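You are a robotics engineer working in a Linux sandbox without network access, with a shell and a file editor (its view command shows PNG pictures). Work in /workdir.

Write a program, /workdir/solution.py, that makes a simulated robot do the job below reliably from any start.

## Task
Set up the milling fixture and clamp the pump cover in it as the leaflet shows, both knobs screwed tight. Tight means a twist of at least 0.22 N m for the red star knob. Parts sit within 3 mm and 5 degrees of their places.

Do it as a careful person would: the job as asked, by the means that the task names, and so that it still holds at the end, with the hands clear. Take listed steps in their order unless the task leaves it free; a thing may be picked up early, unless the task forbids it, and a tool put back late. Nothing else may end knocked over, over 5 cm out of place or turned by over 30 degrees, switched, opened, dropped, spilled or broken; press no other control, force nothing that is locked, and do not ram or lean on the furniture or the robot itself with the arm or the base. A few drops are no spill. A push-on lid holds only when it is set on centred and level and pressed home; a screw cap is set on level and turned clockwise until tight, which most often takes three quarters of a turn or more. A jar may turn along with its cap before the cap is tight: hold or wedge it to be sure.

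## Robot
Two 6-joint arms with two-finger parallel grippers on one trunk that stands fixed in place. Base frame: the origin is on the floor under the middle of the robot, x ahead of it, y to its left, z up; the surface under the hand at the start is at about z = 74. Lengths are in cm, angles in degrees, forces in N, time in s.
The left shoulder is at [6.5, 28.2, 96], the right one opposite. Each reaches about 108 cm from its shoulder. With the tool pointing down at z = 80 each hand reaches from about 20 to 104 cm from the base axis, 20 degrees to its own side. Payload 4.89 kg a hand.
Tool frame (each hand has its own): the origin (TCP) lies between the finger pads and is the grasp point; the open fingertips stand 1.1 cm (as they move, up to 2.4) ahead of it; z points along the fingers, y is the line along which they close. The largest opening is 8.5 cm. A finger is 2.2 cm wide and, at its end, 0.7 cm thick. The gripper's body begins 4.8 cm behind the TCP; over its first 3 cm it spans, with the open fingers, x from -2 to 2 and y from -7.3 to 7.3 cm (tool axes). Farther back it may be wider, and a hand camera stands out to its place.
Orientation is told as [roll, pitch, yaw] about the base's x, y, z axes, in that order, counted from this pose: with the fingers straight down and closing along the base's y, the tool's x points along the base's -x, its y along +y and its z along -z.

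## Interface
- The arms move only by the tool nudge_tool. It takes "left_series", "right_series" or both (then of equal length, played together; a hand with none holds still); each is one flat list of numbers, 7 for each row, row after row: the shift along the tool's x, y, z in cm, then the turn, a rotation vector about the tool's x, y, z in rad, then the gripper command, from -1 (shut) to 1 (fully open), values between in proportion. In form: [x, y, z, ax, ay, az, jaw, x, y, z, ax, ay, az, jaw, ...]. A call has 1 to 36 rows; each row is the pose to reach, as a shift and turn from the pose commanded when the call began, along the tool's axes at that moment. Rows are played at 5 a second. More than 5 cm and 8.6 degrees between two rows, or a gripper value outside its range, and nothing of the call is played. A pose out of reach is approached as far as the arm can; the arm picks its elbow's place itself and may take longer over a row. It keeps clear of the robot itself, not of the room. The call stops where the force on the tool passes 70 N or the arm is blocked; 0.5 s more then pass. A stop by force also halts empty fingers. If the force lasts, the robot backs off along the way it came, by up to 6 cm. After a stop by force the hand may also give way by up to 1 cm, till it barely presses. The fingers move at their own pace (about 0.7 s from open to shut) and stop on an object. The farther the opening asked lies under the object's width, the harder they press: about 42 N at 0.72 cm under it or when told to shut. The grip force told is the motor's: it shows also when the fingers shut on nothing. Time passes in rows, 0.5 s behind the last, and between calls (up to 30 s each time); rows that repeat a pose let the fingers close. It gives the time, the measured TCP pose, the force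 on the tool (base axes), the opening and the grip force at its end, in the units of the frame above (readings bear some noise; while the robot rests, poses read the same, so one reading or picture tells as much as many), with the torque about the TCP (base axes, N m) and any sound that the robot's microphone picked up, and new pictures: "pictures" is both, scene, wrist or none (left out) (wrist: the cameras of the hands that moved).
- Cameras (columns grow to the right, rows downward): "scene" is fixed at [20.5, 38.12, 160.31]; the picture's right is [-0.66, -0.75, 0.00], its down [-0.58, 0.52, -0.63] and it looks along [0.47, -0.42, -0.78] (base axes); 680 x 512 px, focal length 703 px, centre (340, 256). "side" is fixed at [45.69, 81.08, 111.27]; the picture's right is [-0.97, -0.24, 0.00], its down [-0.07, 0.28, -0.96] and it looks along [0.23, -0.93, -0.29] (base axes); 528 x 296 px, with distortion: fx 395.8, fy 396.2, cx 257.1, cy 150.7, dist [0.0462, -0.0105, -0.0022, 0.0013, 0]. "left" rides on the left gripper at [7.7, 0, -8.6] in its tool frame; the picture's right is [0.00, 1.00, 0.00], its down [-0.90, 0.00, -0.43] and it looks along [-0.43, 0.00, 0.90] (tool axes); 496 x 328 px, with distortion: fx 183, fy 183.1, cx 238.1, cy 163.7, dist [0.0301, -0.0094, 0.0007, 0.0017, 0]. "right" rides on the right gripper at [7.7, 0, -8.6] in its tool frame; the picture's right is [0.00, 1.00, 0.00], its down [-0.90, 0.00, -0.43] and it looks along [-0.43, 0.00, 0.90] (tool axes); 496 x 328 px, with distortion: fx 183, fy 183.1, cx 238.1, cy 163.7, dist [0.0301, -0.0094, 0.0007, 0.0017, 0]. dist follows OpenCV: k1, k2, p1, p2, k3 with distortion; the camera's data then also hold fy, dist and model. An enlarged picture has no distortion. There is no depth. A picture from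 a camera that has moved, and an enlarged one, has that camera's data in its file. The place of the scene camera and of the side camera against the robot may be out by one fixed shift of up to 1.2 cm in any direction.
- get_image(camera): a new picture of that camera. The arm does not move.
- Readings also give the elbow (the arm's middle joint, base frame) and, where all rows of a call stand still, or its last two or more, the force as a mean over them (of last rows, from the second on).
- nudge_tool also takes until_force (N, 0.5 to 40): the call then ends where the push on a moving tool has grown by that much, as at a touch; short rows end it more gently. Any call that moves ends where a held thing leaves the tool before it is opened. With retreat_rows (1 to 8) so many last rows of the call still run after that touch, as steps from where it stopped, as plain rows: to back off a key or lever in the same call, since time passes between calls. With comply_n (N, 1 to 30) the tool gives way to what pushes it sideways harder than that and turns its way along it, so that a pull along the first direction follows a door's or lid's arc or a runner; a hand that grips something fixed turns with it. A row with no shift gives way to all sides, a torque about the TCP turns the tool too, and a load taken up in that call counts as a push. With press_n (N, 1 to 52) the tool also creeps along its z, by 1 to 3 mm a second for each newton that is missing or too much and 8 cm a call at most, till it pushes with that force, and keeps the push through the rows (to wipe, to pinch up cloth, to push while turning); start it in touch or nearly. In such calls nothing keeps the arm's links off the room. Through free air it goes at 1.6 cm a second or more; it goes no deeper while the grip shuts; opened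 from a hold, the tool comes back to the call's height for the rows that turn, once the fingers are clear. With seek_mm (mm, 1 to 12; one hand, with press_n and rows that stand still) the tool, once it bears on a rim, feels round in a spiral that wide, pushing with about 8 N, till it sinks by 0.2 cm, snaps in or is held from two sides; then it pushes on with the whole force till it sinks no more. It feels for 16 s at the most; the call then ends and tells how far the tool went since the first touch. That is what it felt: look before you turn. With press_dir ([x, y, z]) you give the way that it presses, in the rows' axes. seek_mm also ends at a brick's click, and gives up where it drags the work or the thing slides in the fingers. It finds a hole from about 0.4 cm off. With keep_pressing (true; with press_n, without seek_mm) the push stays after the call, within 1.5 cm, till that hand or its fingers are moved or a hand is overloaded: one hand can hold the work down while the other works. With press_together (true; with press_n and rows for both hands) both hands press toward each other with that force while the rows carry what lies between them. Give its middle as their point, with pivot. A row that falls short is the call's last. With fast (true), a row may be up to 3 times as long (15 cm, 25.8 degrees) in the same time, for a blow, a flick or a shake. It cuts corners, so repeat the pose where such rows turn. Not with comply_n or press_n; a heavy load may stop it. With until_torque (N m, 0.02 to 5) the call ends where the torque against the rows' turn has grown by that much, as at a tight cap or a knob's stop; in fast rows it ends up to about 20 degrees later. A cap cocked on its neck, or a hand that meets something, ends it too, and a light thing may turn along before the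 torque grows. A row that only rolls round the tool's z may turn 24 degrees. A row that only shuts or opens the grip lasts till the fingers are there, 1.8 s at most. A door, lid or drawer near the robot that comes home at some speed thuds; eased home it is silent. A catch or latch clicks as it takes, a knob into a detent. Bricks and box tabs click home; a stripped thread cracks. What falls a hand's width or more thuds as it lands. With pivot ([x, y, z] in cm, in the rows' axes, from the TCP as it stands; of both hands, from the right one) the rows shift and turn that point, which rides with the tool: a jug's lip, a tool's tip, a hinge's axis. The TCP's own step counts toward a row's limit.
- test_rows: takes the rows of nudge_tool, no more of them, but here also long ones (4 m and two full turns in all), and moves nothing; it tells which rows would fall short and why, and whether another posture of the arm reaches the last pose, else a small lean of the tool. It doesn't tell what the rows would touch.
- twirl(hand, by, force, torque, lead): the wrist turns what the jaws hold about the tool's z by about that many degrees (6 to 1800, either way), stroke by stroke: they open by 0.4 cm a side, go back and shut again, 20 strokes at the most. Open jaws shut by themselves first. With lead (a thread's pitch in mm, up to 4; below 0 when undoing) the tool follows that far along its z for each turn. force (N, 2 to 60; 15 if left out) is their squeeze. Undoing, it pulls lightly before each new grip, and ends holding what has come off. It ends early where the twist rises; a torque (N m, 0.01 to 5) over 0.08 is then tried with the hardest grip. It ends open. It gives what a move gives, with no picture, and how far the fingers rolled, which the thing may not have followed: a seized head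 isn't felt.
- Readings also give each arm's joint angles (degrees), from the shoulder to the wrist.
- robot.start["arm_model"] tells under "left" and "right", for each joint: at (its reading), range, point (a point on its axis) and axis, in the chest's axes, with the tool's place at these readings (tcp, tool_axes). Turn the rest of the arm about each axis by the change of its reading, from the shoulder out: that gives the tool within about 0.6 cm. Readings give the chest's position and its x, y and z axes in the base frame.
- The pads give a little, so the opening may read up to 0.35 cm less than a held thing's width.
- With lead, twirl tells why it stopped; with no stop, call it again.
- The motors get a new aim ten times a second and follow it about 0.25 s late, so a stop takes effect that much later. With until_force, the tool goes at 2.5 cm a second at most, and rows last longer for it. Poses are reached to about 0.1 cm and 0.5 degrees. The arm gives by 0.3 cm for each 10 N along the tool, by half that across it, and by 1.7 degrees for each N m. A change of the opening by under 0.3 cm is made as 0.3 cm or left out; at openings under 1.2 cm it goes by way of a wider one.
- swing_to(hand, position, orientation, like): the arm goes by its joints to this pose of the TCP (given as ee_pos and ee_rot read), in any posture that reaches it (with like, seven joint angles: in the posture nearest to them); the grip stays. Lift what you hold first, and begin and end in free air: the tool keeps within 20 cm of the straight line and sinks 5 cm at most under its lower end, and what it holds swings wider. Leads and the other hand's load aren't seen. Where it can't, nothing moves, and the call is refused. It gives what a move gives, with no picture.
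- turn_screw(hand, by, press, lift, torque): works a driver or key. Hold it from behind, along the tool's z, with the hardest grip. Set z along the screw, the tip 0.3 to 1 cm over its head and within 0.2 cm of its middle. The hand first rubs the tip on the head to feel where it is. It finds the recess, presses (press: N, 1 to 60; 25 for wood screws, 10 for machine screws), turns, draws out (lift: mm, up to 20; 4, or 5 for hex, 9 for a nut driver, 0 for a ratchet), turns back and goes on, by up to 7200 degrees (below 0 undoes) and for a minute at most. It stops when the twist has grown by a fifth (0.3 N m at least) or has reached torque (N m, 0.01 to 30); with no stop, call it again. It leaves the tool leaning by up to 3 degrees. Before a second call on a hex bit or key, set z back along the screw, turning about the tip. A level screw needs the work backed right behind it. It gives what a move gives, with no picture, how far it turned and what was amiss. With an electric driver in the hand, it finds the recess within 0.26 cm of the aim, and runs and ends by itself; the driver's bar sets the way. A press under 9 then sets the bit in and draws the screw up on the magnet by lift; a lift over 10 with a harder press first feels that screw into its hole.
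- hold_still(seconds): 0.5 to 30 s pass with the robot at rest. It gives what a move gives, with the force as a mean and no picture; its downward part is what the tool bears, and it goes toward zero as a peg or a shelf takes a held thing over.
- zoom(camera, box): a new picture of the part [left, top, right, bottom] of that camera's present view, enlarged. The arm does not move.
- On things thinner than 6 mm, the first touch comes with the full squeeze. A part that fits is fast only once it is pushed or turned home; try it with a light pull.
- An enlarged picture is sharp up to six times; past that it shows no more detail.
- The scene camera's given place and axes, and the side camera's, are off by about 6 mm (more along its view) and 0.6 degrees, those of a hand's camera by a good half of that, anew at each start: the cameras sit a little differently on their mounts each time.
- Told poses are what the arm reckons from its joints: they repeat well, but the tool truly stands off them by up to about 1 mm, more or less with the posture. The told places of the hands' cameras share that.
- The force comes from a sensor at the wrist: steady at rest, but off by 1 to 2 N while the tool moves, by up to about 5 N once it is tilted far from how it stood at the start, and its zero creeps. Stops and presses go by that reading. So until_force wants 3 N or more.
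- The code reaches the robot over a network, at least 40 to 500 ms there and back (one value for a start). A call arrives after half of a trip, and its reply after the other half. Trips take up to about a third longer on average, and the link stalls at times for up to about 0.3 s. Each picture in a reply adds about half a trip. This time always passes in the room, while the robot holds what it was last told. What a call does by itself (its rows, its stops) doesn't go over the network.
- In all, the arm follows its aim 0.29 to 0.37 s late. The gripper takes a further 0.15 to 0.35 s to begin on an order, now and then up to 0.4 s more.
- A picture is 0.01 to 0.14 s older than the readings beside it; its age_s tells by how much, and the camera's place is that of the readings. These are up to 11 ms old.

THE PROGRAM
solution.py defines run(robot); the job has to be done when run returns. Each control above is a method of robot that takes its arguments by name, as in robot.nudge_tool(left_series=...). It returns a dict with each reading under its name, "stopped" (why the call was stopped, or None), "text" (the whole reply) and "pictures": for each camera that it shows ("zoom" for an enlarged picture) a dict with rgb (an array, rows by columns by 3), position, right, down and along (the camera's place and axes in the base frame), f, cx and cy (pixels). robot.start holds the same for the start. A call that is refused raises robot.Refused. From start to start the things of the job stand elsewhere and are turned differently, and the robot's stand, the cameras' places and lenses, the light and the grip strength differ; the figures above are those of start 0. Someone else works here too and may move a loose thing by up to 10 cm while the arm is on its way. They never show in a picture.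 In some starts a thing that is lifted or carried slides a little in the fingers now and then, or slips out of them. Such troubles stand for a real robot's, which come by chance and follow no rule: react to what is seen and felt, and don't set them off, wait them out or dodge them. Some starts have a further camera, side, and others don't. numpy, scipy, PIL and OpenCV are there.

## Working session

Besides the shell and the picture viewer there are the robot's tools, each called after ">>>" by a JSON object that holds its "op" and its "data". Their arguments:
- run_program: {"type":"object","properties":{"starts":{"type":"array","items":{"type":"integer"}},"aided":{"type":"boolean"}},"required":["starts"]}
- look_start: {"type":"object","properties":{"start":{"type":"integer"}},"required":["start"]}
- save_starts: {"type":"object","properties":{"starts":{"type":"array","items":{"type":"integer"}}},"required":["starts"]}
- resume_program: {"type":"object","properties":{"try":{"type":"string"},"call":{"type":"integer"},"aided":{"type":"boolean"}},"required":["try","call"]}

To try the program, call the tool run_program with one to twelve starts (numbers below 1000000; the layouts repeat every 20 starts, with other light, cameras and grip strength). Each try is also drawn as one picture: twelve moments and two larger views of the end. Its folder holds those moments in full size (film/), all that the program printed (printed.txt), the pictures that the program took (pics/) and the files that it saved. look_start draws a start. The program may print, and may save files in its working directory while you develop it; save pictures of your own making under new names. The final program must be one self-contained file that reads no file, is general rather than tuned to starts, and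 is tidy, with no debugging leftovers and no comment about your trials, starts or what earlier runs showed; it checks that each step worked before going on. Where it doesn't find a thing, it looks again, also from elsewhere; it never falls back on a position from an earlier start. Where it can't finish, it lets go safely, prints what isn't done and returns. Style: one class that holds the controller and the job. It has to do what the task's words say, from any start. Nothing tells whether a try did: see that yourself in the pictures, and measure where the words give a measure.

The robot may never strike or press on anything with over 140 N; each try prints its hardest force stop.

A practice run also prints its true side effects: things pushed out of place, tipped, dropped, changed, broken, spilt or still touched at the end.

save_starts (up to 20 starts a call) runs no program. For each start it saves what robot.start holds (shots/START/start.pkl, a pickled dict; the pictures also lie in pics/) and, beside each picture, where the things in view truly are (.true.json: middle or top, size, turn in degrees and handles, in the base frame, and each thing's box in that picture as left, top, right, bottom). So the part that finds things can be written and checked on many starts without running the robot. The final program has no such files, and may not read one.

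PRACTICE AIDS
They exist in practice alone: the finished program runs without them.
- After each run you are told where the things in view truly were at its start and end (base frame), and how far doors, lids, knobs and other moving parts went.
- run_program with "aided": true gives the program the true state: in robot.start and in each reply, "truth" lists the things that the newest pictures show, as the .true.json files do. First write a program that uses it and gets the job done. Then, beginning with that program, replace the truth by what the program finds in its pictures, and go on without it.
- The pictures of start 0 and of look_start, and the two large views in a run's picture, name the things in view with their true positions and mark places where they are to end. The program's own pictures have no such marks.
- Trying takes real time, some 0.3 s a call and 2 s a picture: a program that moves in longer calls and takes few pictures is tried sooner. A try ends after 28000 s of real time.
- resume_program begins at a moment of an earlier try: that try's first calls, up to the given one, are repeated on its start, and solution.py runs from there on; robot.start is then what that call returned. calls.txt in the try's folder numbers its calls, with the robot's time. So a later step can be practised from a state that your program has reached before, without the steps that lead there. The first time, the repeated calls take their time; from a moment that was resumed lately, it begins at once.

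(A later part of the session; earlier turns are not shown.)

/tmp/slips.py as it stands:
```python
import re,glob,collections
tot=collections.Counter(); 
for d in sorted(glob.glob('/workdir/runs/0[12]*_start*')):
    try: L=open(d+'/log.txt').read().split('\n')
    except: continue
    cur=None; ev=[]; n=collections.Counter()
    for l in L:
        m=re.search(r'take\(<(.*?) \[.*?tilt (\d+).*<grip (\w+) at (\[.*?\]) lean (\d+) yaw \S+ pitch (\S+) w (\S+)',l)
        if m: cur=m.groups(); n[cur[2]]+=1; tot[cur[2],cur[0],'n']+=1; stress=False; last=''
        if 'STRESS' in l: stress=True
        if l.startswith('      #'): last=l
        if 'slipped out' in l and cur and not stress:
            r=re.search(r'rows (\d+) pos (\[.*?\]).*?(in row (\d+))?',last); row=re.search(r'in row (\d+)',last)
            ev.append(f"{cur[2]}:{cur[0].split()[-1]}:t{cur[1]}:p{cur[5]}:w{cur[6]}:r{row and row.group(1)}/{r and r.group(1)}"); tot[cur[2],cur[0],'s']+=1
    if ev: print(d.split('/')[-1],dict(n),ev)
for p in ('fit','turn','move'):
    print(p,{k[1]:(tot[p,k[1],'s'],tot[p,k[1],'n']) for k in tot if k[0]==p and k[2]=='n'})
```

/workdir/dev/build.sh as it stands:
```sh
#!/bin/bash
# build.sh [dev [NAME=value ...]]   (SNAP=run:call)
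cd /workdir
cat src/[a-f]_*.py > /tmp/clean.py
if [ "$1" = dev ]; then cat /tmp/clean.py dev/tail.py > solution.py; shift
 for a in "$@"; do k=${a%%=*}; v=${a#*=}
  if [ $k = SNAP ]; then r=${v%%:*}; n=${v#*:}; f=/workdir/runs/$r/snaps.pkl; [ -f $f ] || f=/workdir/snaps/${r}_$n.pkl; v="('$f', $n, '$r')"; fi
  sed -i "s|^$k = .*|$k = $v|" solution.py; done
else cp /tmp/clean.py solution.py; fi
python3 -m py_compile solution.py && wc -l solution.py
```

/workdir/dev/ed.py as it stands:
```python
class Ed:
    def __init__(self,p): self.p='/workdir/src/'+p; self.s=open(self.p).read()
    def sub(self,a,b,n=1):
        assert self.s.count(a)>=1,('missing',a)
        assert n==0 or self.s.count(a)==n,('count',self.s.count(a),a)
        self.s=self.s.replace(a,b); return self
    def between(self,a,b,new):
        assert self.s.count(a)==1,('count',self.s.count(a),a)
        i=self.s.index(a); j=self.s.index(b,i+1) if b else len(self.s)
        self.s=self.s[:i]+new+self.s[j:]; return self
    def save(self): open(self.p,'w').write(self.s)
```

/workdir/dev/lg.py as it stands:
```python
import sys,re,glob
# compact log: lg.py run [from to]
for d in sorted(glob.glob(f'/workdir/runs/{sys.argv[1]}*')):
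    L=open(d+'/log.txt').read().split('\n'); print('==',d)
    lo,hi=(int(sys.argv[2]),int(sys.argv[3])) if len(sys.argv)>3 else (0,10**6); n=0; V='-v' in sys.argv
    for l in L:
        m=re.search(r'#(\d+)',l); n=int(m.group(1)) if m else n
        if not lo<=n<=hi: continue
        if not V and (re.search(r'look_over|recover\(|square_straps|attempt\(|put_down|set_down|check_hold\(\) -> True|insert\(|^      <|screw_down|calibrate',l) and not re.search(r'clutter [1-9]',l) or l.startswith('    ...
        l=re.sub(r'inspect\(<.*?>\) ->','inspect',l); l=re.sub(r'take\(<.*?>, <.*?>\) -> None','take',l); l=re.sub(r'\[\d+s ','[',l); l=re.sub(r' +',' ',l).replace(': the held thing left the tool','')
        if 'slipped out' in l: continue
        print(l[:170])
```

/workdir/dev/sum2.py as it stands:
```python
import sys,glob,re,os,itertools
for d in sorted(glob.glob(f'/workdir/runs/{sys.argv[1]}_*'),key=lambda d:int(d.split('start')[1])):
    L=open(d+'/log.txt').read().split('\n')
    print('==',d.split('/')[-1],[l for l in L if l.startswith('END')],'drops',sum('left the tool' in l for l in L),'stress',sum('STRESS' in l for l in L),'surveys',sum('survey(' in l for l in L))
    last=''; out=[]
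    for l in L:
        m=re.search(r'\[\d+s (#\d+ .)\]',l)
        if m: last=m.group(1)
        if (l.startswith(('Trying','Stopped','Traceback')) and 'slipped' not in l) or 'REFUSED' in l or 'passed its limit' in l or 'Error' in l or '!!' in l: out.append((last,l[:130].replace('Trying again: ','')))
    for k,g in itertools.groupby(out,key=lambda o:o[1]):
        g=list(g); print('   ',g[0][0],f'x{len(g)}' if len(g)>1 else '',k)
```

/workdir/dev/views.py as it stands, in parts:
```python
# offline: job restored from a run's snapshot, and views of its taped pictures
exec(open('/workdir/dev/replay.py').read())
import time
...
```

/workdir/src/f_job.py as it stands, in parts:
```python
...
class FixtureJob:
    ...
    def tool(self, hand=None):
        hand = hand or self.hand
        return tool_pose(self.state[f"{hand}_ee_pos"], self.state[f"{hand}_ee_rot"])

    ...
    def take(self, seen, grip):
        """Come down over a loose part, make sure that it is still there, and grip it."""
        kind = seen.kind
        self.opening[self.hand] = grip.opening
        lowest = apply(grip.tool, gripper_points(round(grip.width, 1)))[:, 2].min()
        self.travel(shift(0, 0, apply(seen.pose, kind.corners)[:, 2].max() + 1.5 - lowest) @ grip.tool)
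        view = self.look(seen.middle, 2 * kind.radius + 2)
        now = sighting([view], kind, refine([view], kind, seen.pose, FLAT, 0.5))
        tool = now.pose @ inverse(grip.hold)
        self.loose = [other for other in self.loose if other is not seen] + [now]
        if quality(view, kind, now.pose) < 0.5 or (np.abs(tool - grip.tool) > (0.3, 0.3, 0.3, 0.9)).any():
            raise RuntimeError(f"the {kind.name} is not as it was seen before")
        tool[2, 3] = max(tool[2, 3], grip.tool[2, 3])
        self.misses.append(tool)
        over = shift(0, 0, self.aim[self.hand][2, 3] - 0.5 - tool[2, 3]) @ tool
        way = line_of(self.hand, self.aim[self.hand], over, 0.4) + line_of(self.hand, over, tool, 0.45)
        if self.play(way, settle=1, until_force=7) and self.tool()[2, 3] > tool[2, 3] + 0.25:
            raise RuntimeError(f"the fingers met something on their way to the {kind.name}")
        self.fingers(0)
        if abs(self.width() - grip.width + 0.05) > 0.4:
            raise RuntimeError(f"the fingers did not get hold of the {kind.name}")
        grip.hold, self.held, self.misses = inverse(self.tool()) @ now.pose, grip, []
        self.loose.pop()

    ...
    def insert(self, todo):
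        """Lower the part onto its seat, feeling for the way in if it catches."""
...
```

```bash
cd /workdir && python3 - <<'EOF'
import sys; sys.path.insert(0,'/workdir/dev')
from ed import Ed
e=Ed('f_job.py')
e.sub('''        kind = seen.kind
        self.opening[self.hand] = grip.opening
        lowest''','''        kind = seen.kind
        self.misses.append(grip.tool)
        self.opening[self.hand] = grip.opening
        lowest''',1)
e.sub('''        tool[2, 3] = max(tool[2, 3], grip.tool[2, 3])
        self.misses.append(tool)
''','''        tool[2, 3] = max(tool[2, 3], grip.tool[2, 3])
''',1)
e.save()
EOF
dev/build.sh dev && tail -3 solution.py && grep -n "^STRESS\|^STEPS\|^TMAX" solution.py
```

```text
1799 solution.py
            print('END t', p.t, 'calls', p.n, 'cpu', round(_time.process_time()))
            _pk.dump(p.log, open('tape.pkl', 'wb'))
            _pk.dump(_snaps, open('snaps.pkl', 'wb'))
1601:STRESS = 0.0
1604:STEPS = 99
1608:TMAX = 1e9
```

>>> {"op": "run_program", "data": {"starts": [100,101,102,103,104,105,106,107,108,109,110,111]}}

```text
start 100: the program ran to its end; ended at 820 s after 377 calls; force stops 0; side effects: none; picture: runs/024_start100/film.png
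truly, at the start (base frame, cm): rest pad middle [85.4, 23.2, 75.5], turned -165.0 degrees; heel post middle [63.5, 23.3, 76.3], turned 59.0 degrees; rest pad middle [79.3, 28.3, 75.5], turned -32.0 degrees; heel post middle [90.7, 26.5, 76.3], turned -26.0 degrees; large locating pin middle [87.2, 16.5, 76.3], turned 163.0 degrees; small locating pin middle [58.5, 23.7, 76.3], turned -96.0 degrees; aluminium pump cover middle [55.7, 11.9, 74.8], turned -177.0 degrees; strap clamp middle [56.2, -32.3, 74.6], turned 151.0 degrees; thick washer middle [73.5, -38.7, 74.4], turned 5.0 degrees; strap clamp middle [57.0, -9.4, 74.6], turned -165.0 degrees; thick washer middle [58.0, 5.1, 74.4], turned 26.0 degrees; red star knob middle [81.8, -19.0, 75.1], turned 77.0 degrees; red star knob middle [72.4, -15.0, 75.1], turned -71.0 degrees; white pin stand middle [71.5, 33.0, 75.0], turned -90.0 degrees
truly, at the end (base frame, cm): rest pad middle [72.5, 10.4, 77.5], turned 118.0 degrees; heel post middle [72.5, 16.8, 78.3], turned -20.0 degrees; rest pad middle [72.5, -0.4, 77.5], turned 56.0 degrees; heel post middle [72.5, -6.8, 78.3], turned -105.0 degrees; large locating pin middle [71.7, 7.0, 78.3], turned 79.0 degrees; small locating pin middle [73.4, 2.8, 78.3], turned -178.0 degrees; aluminium pump cover middle [72.4, 5.0, 79.8], turned -90.0 degrees; strap clamp middle [72.6, -3.9, 81.2], turned -90.0 degrees; thick washer middle [72.4, -3.6, 82.2], turned -83.0 degrees; strap clamp middle [72.4, 14.1, 81.2], turned 91.0 degrees; thick washer middle [72.5, 13.5, 82.2], turned -34.0 degrees; red star knob middle [72.5, -3.6, 83.7], turned -172.0 degrees; red star knob middle [72.5, 13.6, 83.7], turned -100.0 degrees; white pin stand middle [71.5, 33.0, 75.0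], turned -90.0 degrees

start 101: the program ran to its end; ended at 811 s after 364 calls; force stops 0; side effects: none; picture: runs/024_start101/film.png
truly, at the start (base frame, cm): rest pad middle [76.9, 24.3, 75.5], turned 146.0 degrees; heel post middle [79.0, 29.3, 76.3], turned 22.0 degrees; rest pad middle [74.5, 6.2, 75.5], turned 42.0 degrees; heel post middle [43.7, 13.7, 76.3], turned -149.0 degrees; large locating pin middle [78.5, 12.5, 76.3], turned -170.0 degrees; small locating pin middle [48.2, 29.0, 76.3], turned -95.0 degrees; aluminium pump cover middle [47.1, -6.0, 74.8], turned -145.0 degrees; strap clamp middle [75.5, -4.0, 74.6], turned -52.0 degrees; thick washer middle [74.7, -19.7, 74.4], turned -74.0 degrees; strap clamp middle [63.3, -21.5, 74.6], turned 169.0 degrees; thick washer middle [71.0, -29.5, 74.4], turned -111.0 degrees; red star knob middle [82.3, -34.4, 75.1], turned 77.0 degrees; red star knob middle [69.5, -39.9, 75.1], turned -148.0 degrees; white pin stand middle [61.5, 28.0, 75.0], turned -90.0 degrees
truly, at the end (base frame, cm): rest pad middle [62.5, -5.4, 77.5], turned -141.0 degrees; heel post middle [62.5, -11.8, 78.3], turned -61.0 degrees; rest pad middle [62.5, 5.4, 77.5], turned -31.0 degrees; heel post middle [62.5, 11.8, 78.3], turned 146.0 degrees; large locating pin middle [61.7, 2.0, 78.3], turned 105.0 degrees; small locating pin middle [63.4, -2.2, 78.3], turned -10.0 degrees; aluminium pump cover middle [62.5, 0.1, 79.8], turned -90.0 degrees; strap clamp middle [62.5, 9.1, 81.2], turned 90.0 degrees; thick washer middle [62.6, 8.6, 82.2], turned 5.0 degrees; strap clamp middle [62.5, -8.9, 81.2], turned -90.0 degrees; thick washer middle [62.4, -8.6, 82.2], turned 165.0 degrees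; red star knob middle [62.5, 8.6, 83.7], turned 110.0 degrees; red star knob middle [62.5, -8.6, 83.7], turned -106.0 degrees; white pin stand middle [61.5, 28.0, 75.0], turned -90.0 degrees

start 102: the program ran to its end; ended at 1166 s after 416 calls; force stops 0; side effects: none; picture: runs/024_start102/film.png
truly, at the start (base frame, cm): rest pad middle [80.9, 15.8, 75.5], turned -92.0 degrees; heel post middle [56.9, 32.5, 76.3], turned 69.0 degrees; rest pad middle [79.0, -11.1, 75.5], turned 122.0 degrees; heel post middle [83.4, 43.7, 76.3], turned 167.0 degrees; large locating pin middle [82.0, 27.9, 76.3], turned 86.0 degrees; small locating pin middle [76.0, 5.6, 76.3], turned 137.0 degrees; aluminium pump cover middle [52.8, -0.3, 74.8], turned -2.0 degrees; strap clamp middle [55.5, -34.3, 74.6], turned -86.0 degrees; thick washer middle [69.9, -34.0, 74.4], turned -23.0 degrees; strap clamp middle [58.6, -22.2, 74.6], turned 96.0 degrees; thick washer middle [51.5, -15.0, 74.4], turned 108.0 degrees; red star knob middle [73.9, -26.3, 75.1], turned 60.0 degrees; red star knob middle [69.4, -40.6, 75.1], turned -168.0 degrees; white pin stand middle [66.5, 28.0, 75.0], turned -90.0 degrees; leaflet middle [98.0, 1.3, 87.3], turned -88.0 degrees
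truly, at the end (base frame, cm): rest pad middle [67.5, 5.4, 77.5], turned -168.0 degrees; heel post middle [67.5, 11.8, 78.3], turned 153.0 degrees; rest pad middle [67.5, -5.4, 77.5], turned -164.0 degrees; heel post middle [67.5, -11.8, 78.3], turned -114.0 degrees; large locating pin middle [66.7, 2.0, 78.3], turned 170.0 degrees; small locating pin middle [68.4, -2.2, 78.3], turned 55.0 degrees; aluminium pump cover middle [67.5, 0.0, 79.8], turned -90.0 degrees; strap clamp middle [67.5, -9.1, 81.2], turned -90.0 degrees; thick washer middle [67.5, -8.7, 82.2], turned -102.0 degrees; strap clamp middle [67.6, 8.9, 81.2], turned 90.0 degrees; thick washer middle [67.5, 8.6, 82.2], turned -180.0 degrees; red star knob middle [67.5, -8.6, 83.7], turned 43.0 degrees; red star knob middle [67.5, 8.6, 83.7], turned -101.0 degrees; white pin stand middle [66.5, 28.0, 75.0], turned -90.0 degrees

start 103: the program ran to its end; ended at 969 s after 433 calls; force stops 0; side effects: none; picture: runs/024_start103/film.png
truly, at the start (base frame, cm): rest pad middle [41.8, 8.3, 75.5], turned 167.0 degrees; heel post middle [69.0, 11.1, 74.9], turned -50.0 degrees; rest pad middle [71.3, 17.9, 75.5], turned 93.0 degrees; heel post middle [42.7, -1.7, 76.3], turned 160.0 degrees; large locating pin middle [69.7, 43.2, 76.3], turned -158.0 degrees; small locating pin middle [37.9, 3.7, 76.3], turned 144.0 degrees; aluminium pump cover middle [47.0, -24.3, 74.8], turned 151.0 degrees; strap clamp middle [61.1, -32.2, 74.6], turned -114.0 degrees; thick washer middle [71.1, -5.8, 74.4], turned -73.0 degrees; strap clamp middle [51.3, -41.5, 74.6], turned 93.0 degrees; thick washer middle [76.6, -38.2, 74.4], turned -180.0 degrees; red star knob middle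 [36.3, -25.8, 75.1], turned 19.0 degrees; red star knob middle [57.4, -41.7, 75.1], turned 77.0 degrees; white pin stand middle [56.5, 28.0, 75.0], turned -90.0 degrees; leaflet middle [88.7, 4.8, 87.3], turned -83.0 degrees
truly, at the end (base frame, cm): rest pad middle [57.5, 5.4, 77.5], turned 91.0 degrees; heel post middle [57.5, -11.8, 78.3], turned -79.0 degrees; rest pad middle [57.5, -5.3, 77.5], turned 10.0 degrees; heel post middle [57.5, 11.8, 78.3], turned -145.0 degrees; large locating pin middle [56.7, 2.0, 78.3], turned -81.0 degrees; small locating pin middle [58.4, -2.2, 78.3], turned 97.0 degrees; aluminium pump cover middle [57.5, -0.1, 79.8], turned -90.0 degrees; strap clamp middle [57.6, 8.9, 81.2], turned 90.0 degrees; thick washer middle [57.5, 8.5, 82.2], turned -3.0 degrees; strap clamp middle [57.5, -9.1, 81.2], turned -90.0 degrees; thick washer middle [57.5, -8.6, 82.2], turned 95.0 degrees; red star knob middle [57.5, 8.6, 83.7], turned 43.0 degrees; red star knob middle [57.5, -8.6, 83.7], turned 151.0 degrees; white pin stand middle [56.5, 28.0, 75.0], turned -90.0 degrees; leaflet middle [88.7, 4.8, 87.3], turned -83.0 degrees

start 104: the program ran to its end; ended at 887 s after 415 calls; force stops 0; side effects: none; picture: runs/024_start104/film.png
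truly, at the start (base frame, cm): rest pad middle [70.4, 13.5, 75.5], turned 92.0 degrees; heel post middle [39.4, 5.5, 76.3], turned -123.0 degrees; rest pad middle [69.9, 25.7, 75.5], turned 128.0 degrees; heel post middle [48.9, 5.5, 76.3], turned 72.0 degrees; large locating pin middle [72.3, 2.2, 76.3], turned -145.0 degrees; small locating pin middle [36.9, 32.6, 76.3], turned -118.0 degrees; aluminium pump cover middle [36.4, -7.6, 74.8], turned -84.0 degrees; strap clamp middle [61.9, -41.2, 74.6], turned 158.0 degrees; thick washer middle [71.9, -8.6, 74.4], turned -7.0 degrees; strap clamp middle [63.6, -30.0, 74.6], turned 88.0 degrees; thick washer middle [47.9, -24.4, 74.4], turned 143.0 degrees; red star knob middle [63.6, -20.3, 75.1], turned 38.0 degrees; red star knob middle [48.2, -8.1, 75.1], turned 121.0 degrees; white pin stand middle [56.5, 28.0, 75.0], turned -90.0 degrees
truly, at the end (base frame, cm): rest pad middle [57.5, 5.4, 77.5], turned 5.0 degrees; heel post middle [57.5, -11.8, 78.3], turned 178.0 degrees; rest pad middle [57.5, -5.4, 77.5], turned -124.0 degrees; heel post middle [57.5, 11.8, 78.3], turned -11.0 degrees; large locating pin middle [56.7, 2.0, 78.3], turned 146.0 degrees; small locating pin middle [58.4, -2.2, 78.3], turned -42.0 degrees; aluminium pump cover middle [57.5, 0.0, 79.8], turned -90.0 degrees; strap clamp middle [57.5, -9.0, 81.2], turned -90.0 degrees; thick washer middle [57.5, 8.6, 82.2], turned 79.0 degrees; strap clamp middle [57.5, 9.0, 81.2], turned 90.0 degrees; thick washer middle [57.5, -8.5, 82.2], turned -131.0 degrees; red star knob middle [57.5, -8.6, 83.7], turned 78.0 degrees; red star knob middle [57.5, 8.6, 83.7], turned 147.0 degrees; white pin stand middle [56.5, 28.0, 75.0], turned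 -90.0 degrees

start 105: the program ran to its end; ended at 837 s after 361 calls; force stops 0; side effects: none; picture: runs/024_start105/film.png
truly, at the start (base frame, cm): rest pad middle [80.8, 32.8, 75.5], turned -39.0 degrees; heel post middle [61.4, 42.3, 76.3], turned -11.0 degrees; rest pad middle [77.3, 22.8, 75.5], turned -118.0 degrees; heel post middle [59.7, 29.6, 76.3], turned -64.0 degrees; large locating pin middle [59.6, 23.9, 76.3], turned -156.0 degrees; small locating pin middle [80.7, 28.5, 76.3], turned -5.0 degrees; aluminium pump cover middle [54.8, 11.5, 74.8], turned 156.0 degrees; strap clamp middle [81.6, -35.1, 74.6], turned -23.0 degrees; thick washer middle [73.5, -22.6, 74.4], turned -54.0 degrees; strap clamp middle [89.7, -11.2, 74.6], turned 170.0 degrees; thick washer middle [83.9, 2.2, 74.4], turned 72.0 degrees; red star knob middle [87.6, -26.7, 75.1], turned -97.0 degrees; red star knob middle [59.8, -9.1, 75.1], turned 75.0 degrees; white pin stand middle [71.5, 33.0, 75.0], turned -90.0 degrees
truly, at the end (base frame, cm): rest pad middle [72.5, -0.4, 77.5], turned -12.0 degrees; heel post middle [72.5, -6.8, 78.3], turned 66.0 degrees; rest pad middle [72.5, 10.4, 77.5], turned -127.0 degrees; heel post middle [72.5, 16.8, 78.3], turned 25.0 degrees; large locating pin middle [71.7, 7.0, 78.3], turned 123.0 degrees; small locating pin middle [73.4, 2.8, 78.3], turned 84.0 degrees; aluminium pump cover middle [72.5, 5.0, 79.8], turned -90.0 degrees; strap clamp middle [72.4, -4.0, 81.2], turned -90.0 degrees; thick washer middle [72.4, -3.5, 82.2], turned 31.0 degrees; strap clamp middle [72.4, 14.0, 81.2], turned 90.0 degrees; thick washer middle [72.5, 13.7, 82.2], turned 8.0 degrees; red star knob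 middle [72.5, -3.6, 83.7], turned -68.0 degrees; red star knob middle [72.5, 13.6, 83.7], turned 109.0 degrees; white pin stand middle [71.5, 33.0, 75.0], turned -90.0 degrees

start 106: the program ran to its end; ended at 1001 s after 418 calls; force stops 0; side effects: none; picture: runs/024_start106/film.png
truly, at the start (base frame, cm): rest pad middle [86.0, 22.1, 75.5], turned -174.0 degrees; heel post middle [62.8, 25.1, 76.3], turned -165.0 degrees; rest pad middle [49.4, 4.6, 75.5], turned 26.0 degrees; heel post middle [82.8, 30.2, 76.3], turned -24.0 degrees; large locating pin middle [81.1, 36.3, 76.3], turned 177.0 degrees; small locating pin middle [56.8, 25.7, 76.3], turned 13.0 degrees; aluminium pump cover middle [57.5, 13.2, 74.8], turned 81.0 degrees; strap clamp middle [54.8, -7.7, 74.6], turned -74.0 degrees; thick washer middle [65.4, -38.7, 74.4], turned -64.0 degrees; strap clamp middle [79.7, -33.4, 74.6], turned 117.0 degrees; thick washer middle [86.1, -7.0, 74.4], turned -69.0 degrees; red star knob middle [74.9, -25.1, 75.1], turned 119.0 degrees; red star knob middle [52.5, -19.1, 75.1], turned 179.0 degrees; white pin stand middle [71.5, 28.0, 75.0], turned -90.0 degrees
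truly, at the end (base frame, cm): rest pad middle [72.5, 5.4, 77.5], turned 104.0 degrees; heel post middle [72.5, 11.8, 78.3], turned 106.0 degrees; rest pad middle [72.5, -5.4, 77.5], turned 110.0 degrees; heel post middle [72.5, -11.8, 78.3], turned 57.0 degrees; large locating pin middle [71.7, 2.0, 78.3], turned -102.0 degrees; small locating pin middle [73.4, -2.2, 78.3], turned -77.0 degrees; aluminium pump cover middle [72.4, -0.1, 79.8], turned -90.0 degrees; strap clamp middle [72.6, 9.1, 81.2], turned 90.0 degrees; thick washer middle [72.4, -8.5, 82.2], turned -148.0 degrees; strap clamp middle [72.5, -8.8, 81.2], turned -90.0 degrees; thick washer middle [72.5, 8.7, 82.2], turned 3.0 degrees; red star knob middle [72.5, 8.6, 83.7], turned 148.0 degrees; red star knob middle [72.5, -8.6, 83.7], turned -139.0 degrees; white pin stand middle [71.5, 28.0, 75.0], turned -90.0 degrees

start 107: the program ran to its end; ended at 806 s after 384 calls; force stops 0; side effects: none; picture: runs/024_start107/film.png
truly, at the start (base frame, cm): rest pad middle [62.6, 34.7, 75.5], turned 160.0 degrees; heel post middle [44.7, 8.5, 76.3], turned -126.0 degrees; rest pad middle [76.1, 11.7, 75.5], turned -97.0 degrees; heel post middle [55.5, 11.3, 76.3], turned 176.0 degrees; large locating pin middle [63.1, 8.1, 75.2], turned -4.0 degrees; small locating pin middle [50.2, 32.0, 76.3], turned 175.0 degrees; aluminium pump cover middle [45.8, -3.7, 74.8], turned 134.0 degrees; strap clamp middle [74.1, -31.0, 74.6], turned 164.0 degrees; thick washer middle [46.7, -26.9, 74.4], turned -72.0 degrees; strap clamp middle [72.5, -40.2, 74.6], turned -21.0 degrees; thick washer middle [45.7, -40.4, 74.4], turned 23.0 degrees; red star knob middle [58.2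, -33.7, 75.1], turned -24.0 degrees; red star knob middle [65.0, -41.4, 75.1], turned -89.0 degrees; white pin stand middle [61.5, 18.0, 75.0], turned -90.0 degrees
truly, at the end (base frame, cm): rest pad middle [62.5, -15.4, 77.5], turned -116.0 degrees; heel post middle [62.5, -21.8, 78.3], turned 167.0 degrees; rest pad middle [62.5, -4.6, 77.5], turned -174.0 degrees; heel post middle [62.5, 1.8, 78.3], turned -112.0 degrees; large locating pin middle [61.7, -8.0, 78.3], turned -126.0 degrees; small locating pin middle [63.4, -12.2, 78.3], turned -96.0 degrees; aluminium pump cover middle [62.6, -10.0, 79.8], turned -90.0 degrees; strap clamp middle [62.5, -0.9, 81.2], turned 90.0 degrees; thick washer middle [62.6, -1.4, 82.2], turned 15.0 degrees; strap clamp middle [62.5, -18.9, 81.2], turned -90.0 degrees; thick washer middle [62.5, -18.6, 82.2], turned -50.0 degrees; red star knob middle [62.5, -1.4, 83.7], turned 10.0 degrees; red star knob middle [62.5, -18.6, 83.7], turned -30.0 degrees; white pin stand middle [61.5, 18.0, 75.0], turned -90.0 degrees

start 108: the program ran to its end; ended at 988 s after 440 calls; force stops 0; side effects: none; picture: runs/024_start108/film.png
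truly, at the start (base frame, cm): rest pad middle [92.1, 18.8, 75.5], turned 15.0 degrees; heel post middle [78.1, 38.1, 76.3], turned -27.0 degrees; rest pad middle [61.7, -15.0, 75.5], turned 75.0 degrees; heel post middle [88.8, 10.7, 76.3], turned -145.0 degrees; large locating pin middle [80.7, 32.6, 76.3], turned -103.0 degrees; small locating pin middle [61.2, 16.1, 76.3], turned 64.0 degrees; aluminium pump cover middle [55.2, 4.8, 74.8], turned -82.0 degrees; strap clamp middle [87.8, -23.6, 74.6], turned -116.0 degrees; thick washer middle [50.5, -42.0, 74.4], turned -18.0 degrees; strap clamp middle [67.4, -37.6, 74.6], turned 106.0 degrees; thick washer middle [59.5, -8.5, 74.4], turned 50.0 degrees; red star knob middle [84.4, -11.4, 75.1], turned 143.0 degrees; red star knob middle [95.6, -40.7, 75.1], turned 21.0 degrees; white pin stand middle [71.5, 23.0, 75.0], turned -90.0 degrees
truly, at the end (base frame, cm): rest pad middle [72.5, -10.4, 77.5], turned -59.0 degrees; heel post middle [72.5, -16.8, 78.3], turned 53.0 degrees; rest pad middle [72.5, 0.4, 77.5], turned 148.0 degrees; heel post middle [72.5, 6.8, 78.3], turned 143.0 degrees; large locating pin middle [71.7, -3.0, 78.3], turned -149.0 degrees; small locating pin middle [73.4, -7.2, 78.3], turned -8.0 degrees; aluminium pump cover middle [72.4, -5.0, 79.8], turned -90.0 degrees; strap clamp middle [72.6, 4.0, 81.2], turned 90.0 degrees; thick washer middle [72.5, -13.6, 82.2], turned -91.0 degrees; strap clamp middle [72.5, -14.0, 81.2], turned -90.0 degrees; thick washer middle [72.6, 3.6, 82.2], turned 125.0 degrees; red star knob middle [72.5, 3.6, 83.7], turned -174.0 degrees; red star knob middle [72.5, -13.6, 83.7], turned 77.0 degrees; white pin stand middle [71.5, 23.0, 75.0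], turned -90.0 degrees

start 109: the program ran to its end; ended at 1058 s after 420 calls; force stops 0; side effects: none; picture: runs/024_start109/film.png
truly, at the start (base frame, cm): rest pad middle [41.1, 14.6, 75.5], turned -133.0 degrees; heel post middle [40.0, 7.8, 76.3], turned -67.0 degrees; rest pad middle [61.4, 24.4, 75.5], turned -165.0 degrees; heel post middle [51.4, 41.3, 76.3], turned 170.0 degrees; large locating pin middle [60.6, -7.0, 76.3], turned -95.0 degrees; small locating pin middle [69.5, 5.2, 76.3], turned -176.0 degrees; aluminium pump cover middle [36.0, -5.2, 74.8], turned 128.0 degrees; strap clamp middle [61.6, -29.5, 74.6], turned -168.0 degrees; thick washer middle [47.8, -39.3, 74.4], turned 110.0 degrees; strap clamp middle [42.2, -29.3, 74.6], turned 169.0 degrees; thick washer middle [30.0, -16.0, 74.4], turned 24.0 degrees; red star knob middle [36.3, -20.7, 75.1], turned 136.0 degrees; red star knob middle [37.9, -34.8, 75.1], turned 4.0 degrees; white pin stand middle [49.5, 25.8, 75.0], turned -86.0 degrees; leaflet middle [83.4, -1.8, 87.3], turned -95.0 degrees
truly, at the end (base frame, cm): rest pad middle [52.5, 0.4, 77.5], turned 157.0 degrees; heel post middle [52.5, 6.8, 78.3], turned -126.0 degrees; rest pad middle [52.5, -10.4, 77.5], turned -165.0 degrees; heel post middle [52.5, -16.8, 78.3], turned -109.0 degrees; large locating pin middle [51.7, -3.0, 78.3], turned -9.0 degrees; small locating pin middle [53.4, -7.2, 78.3], turned 117.0 degrees; aluminium pump cover middle [52.5, -4.9, 79.8], turned -90.0 degrees; strap clamp middle [52.5, 3.9, 81.2], turned 91.0 degrees; thick washer middle [52.5, -13.7, 82.2], turned 32.0 degrees; strap clamp middle [52.4, -14.0, 81.2], turned -90.0 degrees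; thick washer middle [52.5, 3.6, 82.2], turned 105.0 degrees; red star knob middle [52.5, 3.6, 83.7], turned 144.0 degrees; red star knob middle [52.5, -13.6, 83.7], turned 48.0 degrees; white pin stand middle [49.5, 25.8, 75.0], turned -86.0 degrees; leaflet middle [83.4, -1.8, 87.3], turned -95.0 degrees

start 110: the program ran to its end; ended at 1022 s after 435 calls; force stops 0; side effects: none; picture: runs/024_start110/film.png
truly, at the start (base frame, cm): rest pad middle [53.8, 29.9, 75.5], turned -167.0 degrees; heel post middle [67.7, 19.9, 76.3], turned -134.0 degrees; rest pad middle [45.4, 7.3, 75.5], turned 12.0 degrees; heel post middle [50.0, 9.8, 76.3], turned -174.0 degrees; large locating pin middle [56.5, 32.6, 76.3], turned 114.0 degrees; small locating pin middle [53.8, -4.4, 76.3], turned -102.0 degrees; aluminium pump cover middle [45.9, -22.2, 74.8], turned -120.0 degrees; strap clamp middle [68.1, -33.5, 74.6], turned -39.0 degrees; thick washer middle [48.7, -6.6, 74.4], turned -170.0 degrees; strap clamp middle [80.9, -38.0, 74.6], turned -68.0 degrees; thick washer middle [53.0, -46.4, 74.4], turned -27.0 degrees; red star knob middle [68.6, -20.7, 75.1], turned 37.0 degrees; red star knob middle [62.1, -45.4, 75.1], turned -136.0 degrees; white pin stand middle [66.4, 31.1, 75.0], turned -85.0 degrees
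truly, at the end (base frame, cm): rest pad middle [62.5, -5.4, 77.5], turned -110.0 degrees; heel post middle [62.5, 11.8, 78.3], turned 136.0 degrees; rest pad middle [62.5, 5.4, 77.5], turned -73.0 degrees; heel post middle [62.5, -11.8, 78.3], turned 112.0 degrees; large locating pin middle [61.7, 2.0, 78.3], turned -156.0 degrees; small locating pin middle [63.4, -2.2, 78.3], turned -11.0 degrees; aluminium pump cover middle [62.6, 0.1, 79.8], turned -90.0 degrees; strap clamp middle [62.6, 9.2, 81.2], turned 90.0 degrees; thick washer middle [62.5, 8.6, 82.2], turned -108.0 degrees; strap clamp middle [62.4, -8.9, 81.2], turned -90.0 degrees; thick washer middle [62.5, -8.5, 82.2], turned -100.0 degrees; red star knob middle [62.5, 8.6, 83.7], turned 79.0 degrees; red star knob middle [62.5, -8.6, 83.7], turned -131.0 degrees; white pin stand middle [66.4, 31.1, 75.0], turned -85.0 degrees; leaflet middle [89.4, 7.0, 87.3], turned -94.0 degrees

start 111: the program ran to its end; ended at 787 s after 375 calls; force stops 0; side effects: none; picture: runs/024_start111/film.png
truly, at the start (base frame, cm): rest pad middle [69.8, 15.4, 75.5], turned -123.0 degrees; heel post middle [64.0, 18.9, 76.3], turned -6.0 degrees; rest pad middle [63.1, 38.9, 75.5], turned -59.0 degrees; heel post middle [45.3, 37.0, 76.3], turned -90.0 degrees; large locating pin middle [71.0, 25.8, 76.3], turned 136.0 degrees; small locating pin middle [70.2, 5.2, 76.3], turned 82.0 degrees; aluminium pump cover middle [43.1, 13.5, 74.8], turned -115.0 degrees; strap clamp middle [39.9, -1.3, 74.6], turned 83.0 degrees; thick washer middle [58.9, -23.0, 74.4], turned 128.0 degrees; strap clamp middle [70.7, -8.7, 74.6], turned 68.0 degrees; thick washer middle [53.7, -22.0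, 74.4], turned -122.0 degrees; red star knob middle [42.9, -30.1, 75.1], turned 63.0 degrees; red star knob middle [48.7, -20.6, 75.1], turned -80.0 degrees; white pin stand middle [56.5, 28.0, 75.0], turned -90.0 degrees; leaflet middle [88.7, -7.2, 87.3], turned -96.0 degrees
truly, at the end (base frame, cm): rest pad middle [57.5, 5.4, 77.5], turned 149.0 degrees; heel post middle [57.5, 11.8, 78.3], turned -84.0 degrees; rest pad middle [57.5, -5.4, 77.5], turned 21.0 degrees; heel post middle [57.5, -11.8, 78.3], turned -13.0 degrees; large locating pin middle [56.7, 2.0, 78.3], turned 51.0 degrees; small locating pin middle [58.4, -2.2, 78.3], turned 9.0 degrees; aluminium pump cover middle [57.5, 0.1, 79.8], turned -90.0 degrees; strap clamp middle [57.6, 9.0, 81.2], turned 90.0 degrees; thick washer middle [57.5, -8.6, 82.2], turned -153.0 degrees; strap clamp middle [57.6, -9.0, 81.2], turned -90.0 degrees; thick washer middle [57.6, 8.6, 82.2], turned -37.0 degrees; red star knob middle [57.5, -8.6, 83.7], turned 98.0 degrees; red star knob middle [57.5, 8.6, 83.7], turned -64.0 degrees; white pin stand middle [56.5, 28.0, 75.0], turned -90.0 degrees; leaflet middle [88.7, -7.2, 87.3], turned -96.0 degrees
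```

```bash
cd /workdir && python3 dev/sum2.py 024; grep -h "screw_down.*->" runs/024_*/log.txt | sed 's/.*Tz//' | tr '\n' ' '; python3 /tmp/slips.py | grep 024; grep -c "Trying again" runs/024_*/log.txt
```

```text
== 024_start100 ['END t 819.6 calls 377 cpu 66'] drops 1 stress 0 surveys 1
    #305 r  the star knob is not as it was seen before.
== 024_start101 ['END t 810.7 calls 364 cpu 68'] drops 0 stress 0 surveys 1
== 024_start102 ['END t 1166.2 calls 416 cpu 161'] drops 0 stress 0 surveys 2
    #249 r  the star knob is not as it was seen before.
== 024_start103 ['END t 969.2 calls 433 cpu 136'] drops 0 stress 0 surveys 2
== 024_start104 ['END t 887.0 calls 415 cpu 83'] drops 3 stress 0 surveys 1
== 024_start105 ['END t 837.0 calls 361 cpu 76'] drops 0 stress 0 surveys 1
== 024_start106 ['END t 1001.2 calls 418 cpu 115'] drops 0 stress 0 surveys 1
    #77 l  the rest pad is not as it was seen before.
== 024_start107 ['END t 806.2 calls 384 cpu 83'] drops 0 stress 0 surveys 1
== 024_start108 ['END t 987.8 calls 440 cpu 153'] drops 2 stress 0 surveys 1
== 024_start109 ['END t 1057.8 calls 420 cpu 118'] drops 0 stress 0 surveys 1
    #103 l  the rest pad is not as it was seen before.
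== 024_start110 ['END t 1022.4 calls 435 cpu 144'] drops 0 stress 0 surveys 1
== 024_start111 ['END t 787.1 calls 375 cpu 70'] drops 1 stress 0 surveys 1
 [-0.05  0.03  0.4 ]  [0.   0.08 0.4 ]  [-0.15  0.01  0.5 ]  [-0.22  0.11  0.54]  [ 0.06 -0.07  0.42]  [ 0.11 -0.02  0.42]  [ 0.12 -0.17  0.43]  [ 0.03 -0.22  0.4 ]  [-0.01 -0.22  0.51]  [ 0.04 -0.05  0.47]  [0.01 0.06 0.46]  [-0.13 -0.07  0.48]  [0.02 0.07 0.48]  [-0.01  0.01  0.47]  [-0.05  0.08  0.42]  [ 0.   -0.04  0.43]  [0.07 0.   0.46]  [0.14 0.05 0.45]  [-0.04 -0.02  0.5 ]  [-0.07  0.06  0.4 ]  [0.02 0.   0.44]  [-0.19  0.22  0.4 ]  [-0.15 -0.01  0.45]  [-0.09  0.04  0.47] 024_start100 {'fit': 14} ['fit:strap:t0:p0:w2.4:r9/22']
024_start104 {'fit': 16} ['fit:pad:t0:p0:w2.4:r10/26', 'fit:strap:t0:p0:w2.4:r4/28', 'fit:washer:t0:p0:w2.3:r5/20']
024_start108 {'fit': 14, 'move': 1, 'turn': 2} ['fit:pin:t0:p0:w2.0:r6/28', 'turn:pin:t90:p55:w2.0:r31/36']
024_start111 {'fit': 14} ['fit:washer:t0:p0:w2.3:r11/19']
runs/024_start100/log.txt:2
runs/024_start101/log.txt:0
runs/024_start102/log.txt:1
runs/024_start103/log.txt:0
runs/024_start104/log.txt:3
runs/024_start105/log.txt:0
runs/024_start106/log.txt:1
runs/024_start107/log.txt:0
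runs/024_start108/log.txt:2
runs/024_start109/log.txt:1
runs/024_start110/log.txt:0
runs/024_start111/log.txt:1
```

View /workdir/runs/024_start102/film.png

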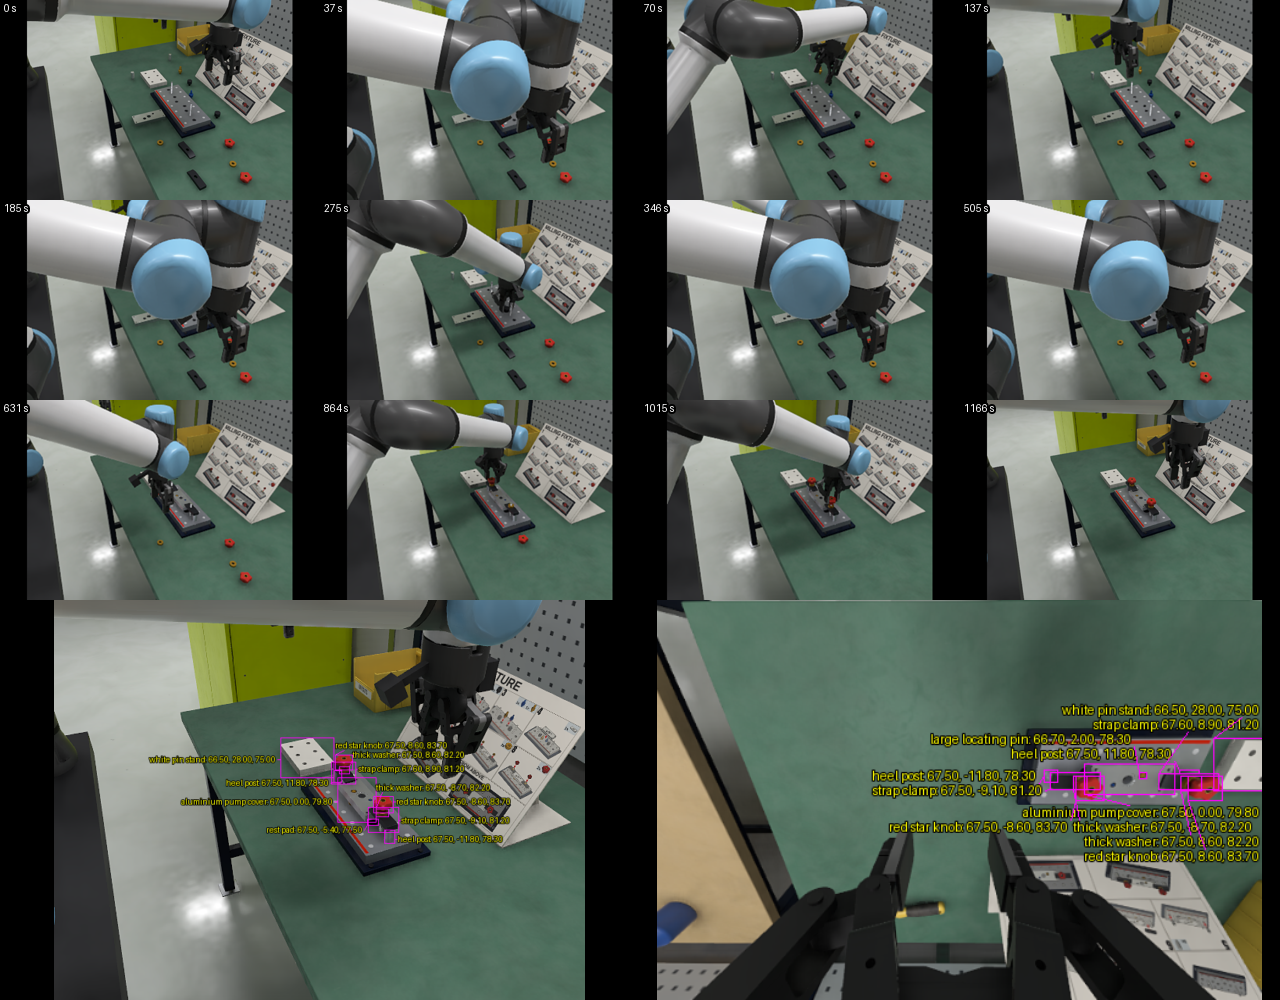

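```bash
cd /workdir && python3 dev/lg.py 024_start102 230 300 | cut -c1-170; python3 dev/lg.py 024_start103 | grep -v "SNAP\|on_seat\|press_n" | cut -c1-170 | head -40; python3 dev/lg.py 024_start110 | grep -v "SNAP\|on_seat\|press_n" | cut -c1-170 | head -40
```

```text
== /workdir/runs/024_start102
 [#231 r] on_seat(washer (left)) -> <washer [67.49 8.49 82.4 ] tilt 0 yaw -90 q 0.81> 
[#231 r] SNAP 231 washer (right)
 [#234 r] inspect <washer [ 69.91 -33.99 74.51] tilt 0 yaw -1 q 0.82> 
 [#239 r] take <grip fit at [ 69.91 -33.99 76.63] lean 0 yaw -10 pitch 0 w 2.3 cost 0.2>
 [#246 r] on_seat(washer (right)) -> <washer [67.55 -8.63 82.43] tilt 0 yaw -90 q 0.88> 
[#246 r] SNAP 246 star knob (left)
 [#249 r] inspect <star knob [ 73.88 -26.32 75.32] tilt 0 yaw 6 q 0.88> 
Trying again: the star knob is not as it was seen before.
[#254 r] SNAP 254 star knob (left)
 [#257 r] inspect <star knob [ 69.45 -40.65 75.32] tilt 0 yaw 66 q 0.90> 
 [#262 r] take <grip fit at [ 69.45 -40.64 77.23] lean 0 yaw -24 pitch 0 w 3.5 cost 0.2>
 #267 {'press_n': 6} rows 27 pos [67.52, 8.71, 86.47] F [-2.1, 2.9, 5.5] Tz 0.0 w 3.33 
 [#268 r] thread_takes() -> True 
== /workdir/runs/024_start103
None
 [#59 l] survey() -> None 
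 [#61 l] look_over([41.94 8.36 75.68]) -> ns clutter 1
 [#62 l] inspect <rest pad [41.87 8.41 75.66] tilt 0 yaw -1 q 0.83> 
 [#67 l] take <grip fit at [41.87 8.41 78.12] lean 0 yaw -20 pitch 0 w 2.4 cost 0.2>
 [#80 l] look_over([71.28 17.93 75.67]) -> ns clutter 49
 [#81 l] inspect <rest pad [71.31 17.98 75.66] tilt 0 yaw -1 q 0.82> 
 [#86 l] take <grip fit at [71.31 17.98 78.12] lean 0 yaw -4 pitch 0 w 2.4 cost 0.2>
 [#119 l] survey() -> None 
 [#122 l] inspect <large pin [69.77 43.29 76.47] tilt 0 yaw -0 q 0.80> 
 [#127 l] take <grip fit at [69.77 43.29 78.12] lean 0 yaw 13 pitch 0 w 2.0 cost 0.2>
 [#138 l] look_over([37.97 3.82 76.48]) -> ns clutter 44
 [#139 l] inspect <small pin [37.93 3.79 76.46] tilt 0 yaw -0 q 0.86> 
 [#144 l] take <grip fit at [37.93 3.79 78.12] lean 0 yaw -40 pitch 0 w 2.0 cost 0.2>
 [#155 r] inspect <pump cover [ 47.07 -24.48 75. ] tilt 0 yaw 151 q 0.87> 
 [#160 r] take <grip fit at [ 47.07 -24.48 76.45] lean 0 yaw -29 pitch 0 w 5.0 cost 0.3>
 [#170 l] look_over([69.04 11.13 75.07]) -> ns clutter 11
 [#175 l] inspect <heel post [69.07 11.09 74.96] tilt 90 yaw 31 q 0.85> 
 [#180 l] take <grip turn at [70.16 12.02 77.04] lean 35 yaw 40 pitch -55 w 1.8 cost 3.8>
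 [#198 r] inspect <heel post [42.86 -1.87 76.46] tilt 0 yaw -2 q 0.68> 
 [#203 r] take <grip fit at [42.86 -1.87 78.39] lean 0 yaw 35 pitch 0 w 1.8 cost 0.2>
 [#220 l] inspect <heel post [62.87 41.92 76.36] tilt 0 yaw 1 q 0.71> 
 [#225 l] take <grip fit at [62.87 41.92 78.29] lean 0 yaw 13 pitch 0 w 1.8 cost 0.2>
 [#238 r] inspect <strap [ 61.24 -32.29 74.73] tilt 0 yaw -114 q 0.87> 
 [#243 r] take <grip fit at [ 61.41 -31.93 76.69] lean 0 yaw 66 pitch 0 w 2.4 cost 0.4>
 [#257 r] inspect <strap [ 51.38 -41.66 74.74] tilt 0 yaw 93 q 0.86> 
 [#262 r] take <grip fit at [ 51.4 -42.06 76.7 ] lean 0 yaw -87 pitch 0 w 2.4 cost 0.6>
 [#271 r] look_over([71.12 -5.65 74.57]) -> ns clutter 9
 [#272 r] inspect <washer [71.24 -5.92 74.57] tilt 0 yaw 0 q 0.79> 
 [#277 r] take <grip fit at [71.24 -5.92 76.7 ] lean 0 yaw 20 pitch 0 w 2.3 cost 0.2>
 [#287 r] inspect <washer [ 76.69 -38.34 74.57] tilt 0 yaw -0 q 0.81> 
 [#292 r] take <grip fit at [ 76.69 -38.34 76.69] lean 0 yaw -4 pitch 0 w 2.3 cost 0.2>
 [#305 r] look_over([ 36.38 -25.87 75.36]) -> ns clutter 67
 [#306 r] inspect <star knob [ 36.37 -25.89 75.39] tilt 0 yaw 37 q 0.89> 
 [#311 r] take <grip fit at [ 36.37 -25.89 77.29] lean 0 yaw 19 pitch 0 w 3.5 cost 0.2>
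 [#317 r] thread_takes() -> True 
 [#370 r] inspect <star knob [ 57.45 -41.79 75.38] tilt 0 yaw 22 q 0.88> 
 [#375 r] take <grip fit at [ 57.45 -41.79 77.28] lean 0 yaw -32 pitch 0 w 3.5 cost 0.3>
 [#381 r] thread_takes() -> True 
== /workdir/runs/024_start110
None
 [#59 l] survey() -> None 
 [#61 l] look_over([45.37 7.3 75.63]) -> ns clutter 13
 [#62 l] inspect <rest pad [45.37 7.39 75.61] tilt 0 yaw -1 q 0.83> 
 [#67 l] take <grip fit at [45.37 7.39 78.07] lean 0 yaw -6 pitch 0 w 2.4 cost 0.3>
 [#81 l] inspect <rest pad [53.73 29.98 75.58] tilt 180 yaw -178 q 0.82> 
 [#86 l] take <grip turn at [53.08 29.67 76.67] lean 40 yaw 25 pitch 50 w 2.4 cost 5.6>
 [#103 l] inspect <rest pad [56.54 22.21 75.52] tilt 180 yaw -178 q 0.84> 
 [#108 l] take <grip turn at [55.88 22.42 76.87] lean 35 yaw -18 pitch 55 w 2.4 cost 5.2>
 [#125 l] inspect <rest pad [53.89 24.62 75.23] tilt 90 yaw 29 q 0.77> 
 [#130 l] take <grip turn at [55.02 25.18 77.07] lean 35 yaw -154 pitch 55 w 2.4 cost 3.9>
 [#144 l] inspect <rest pad [53.98 24.14 75.54] tilt 0 yaw -36 q 0.85> 
 [#149 l] take <grip fit at [53.97 24.15 78. ] lean 0 yaw -8 pitch 0 w 2.4 cost 0.2>
 [#159 l] inspect <large pin [56.45 32.62 76.42] tilt 0 yaw 0 q 0.83> 
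 [#164 l] take <grip fit at [56.45 32.62 78.08] lean 0 yaw 1 pitch 0 w 2.0 cost 0.2>
 [#175 r] inspect <small pin [53.82 -4.24 76.42] tilt 0 yaw 0 q 0.79> 
 [#180 r] take <grip fit at [53.82 -4.24 78.08] lean 0 yaw 0 pitch 0 w 2.0 cost 0.5>
 [#193 r] look_over([ 45.87 -22.02 74.93]) -> ns clutter 8
 [#194 r] inspect <pump cover [ 45.85 -22.03 74.89] tilt 0 yaw -120 q 0.90> 
 [#199 r] take <grip fit at [ 45.85 -22.03 76.34] lean 0 yaw 60 pitch 0 w 5.0 cost 0.4>
 [#210 l] inspect <heel post [67.63 19.94 76.41] tilt 0 yaw 0 q 0.78> 
 [#215 l] take <grip fit at [67.63 19.94 78.34] lean 0 yaw -1 pitch 0 w 1.8 cost 0.2>
 [#229 l] inspect <heel post [49.97 9.86 76.36] tilt 0 yaw -3 q 0.70> 
 [#234 l] take <grip fit at [49.97 9.86 78.29] lean 0 yaw -18 pitch 0 w 1.8 cost 0.2>
 [#245 r] inspect <strap [ 68.11 -33.3 74.78] tilt 0 yaw -39 q 0.86> 
 [#250 r] take <grip fit at [ 67.8 -33.04 76.74] lean 0 yaw -39 pitch 0 w 2.4 cost 0.3>
 [#260 r] inspect <strap [ 80.93 -37.87 74.76] tilt 0 yaw -68 q 0.88> 
 [#265 r] take <grip fit at [ 80.78 -37.5 76.72] lean 0 yaw -68 pitch 0 w 2.4 cost 0.4>
 [#275 r] inspect <washer [48.7 -6.41 74.52] tilt 0 yaw 1 q 0.85> 
 [#280 r] take <grip fit at [48.7 -6.41 76.64] lean 0 yaw 30 pitch 0 w 2.3 cost 0.2>
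 [#292 r] inspect <washer [ 53.03 -46.23 74.51] tilt 0 yaw 0 q 0.85> 
 [#297 r] take <grip fit at [ 53.03 -46.23 76.64] lean 0 yaw -18 pitch 0 w 2.3 cost 0.2>
 [#307 r] inspect <star knob [ 68.61 -20.53 75.32] tilt 0 yaw 55 q 0.90> 
 [#312 r] take <grip fit at [ 68.61 -20.53 77.22] lean 0 yaw 1 pitch 0 w 3.5 cost 0.4>
 [#318 r] thread_takes() -> True 
 [#368 r] inspect <star knob [ 62.07 -45.26 75.32] tilt 0 yaw 26 q 0.90> 
 [#373 r] take <grip fit at [ 62.07 -45.26 77.23] lean 0 yaw -28 pitch 0 w 3.5 cost 0.2>
 [#379 r] thread_takes() -> True 
END t 1022.4 calls 435 cpu 144
```

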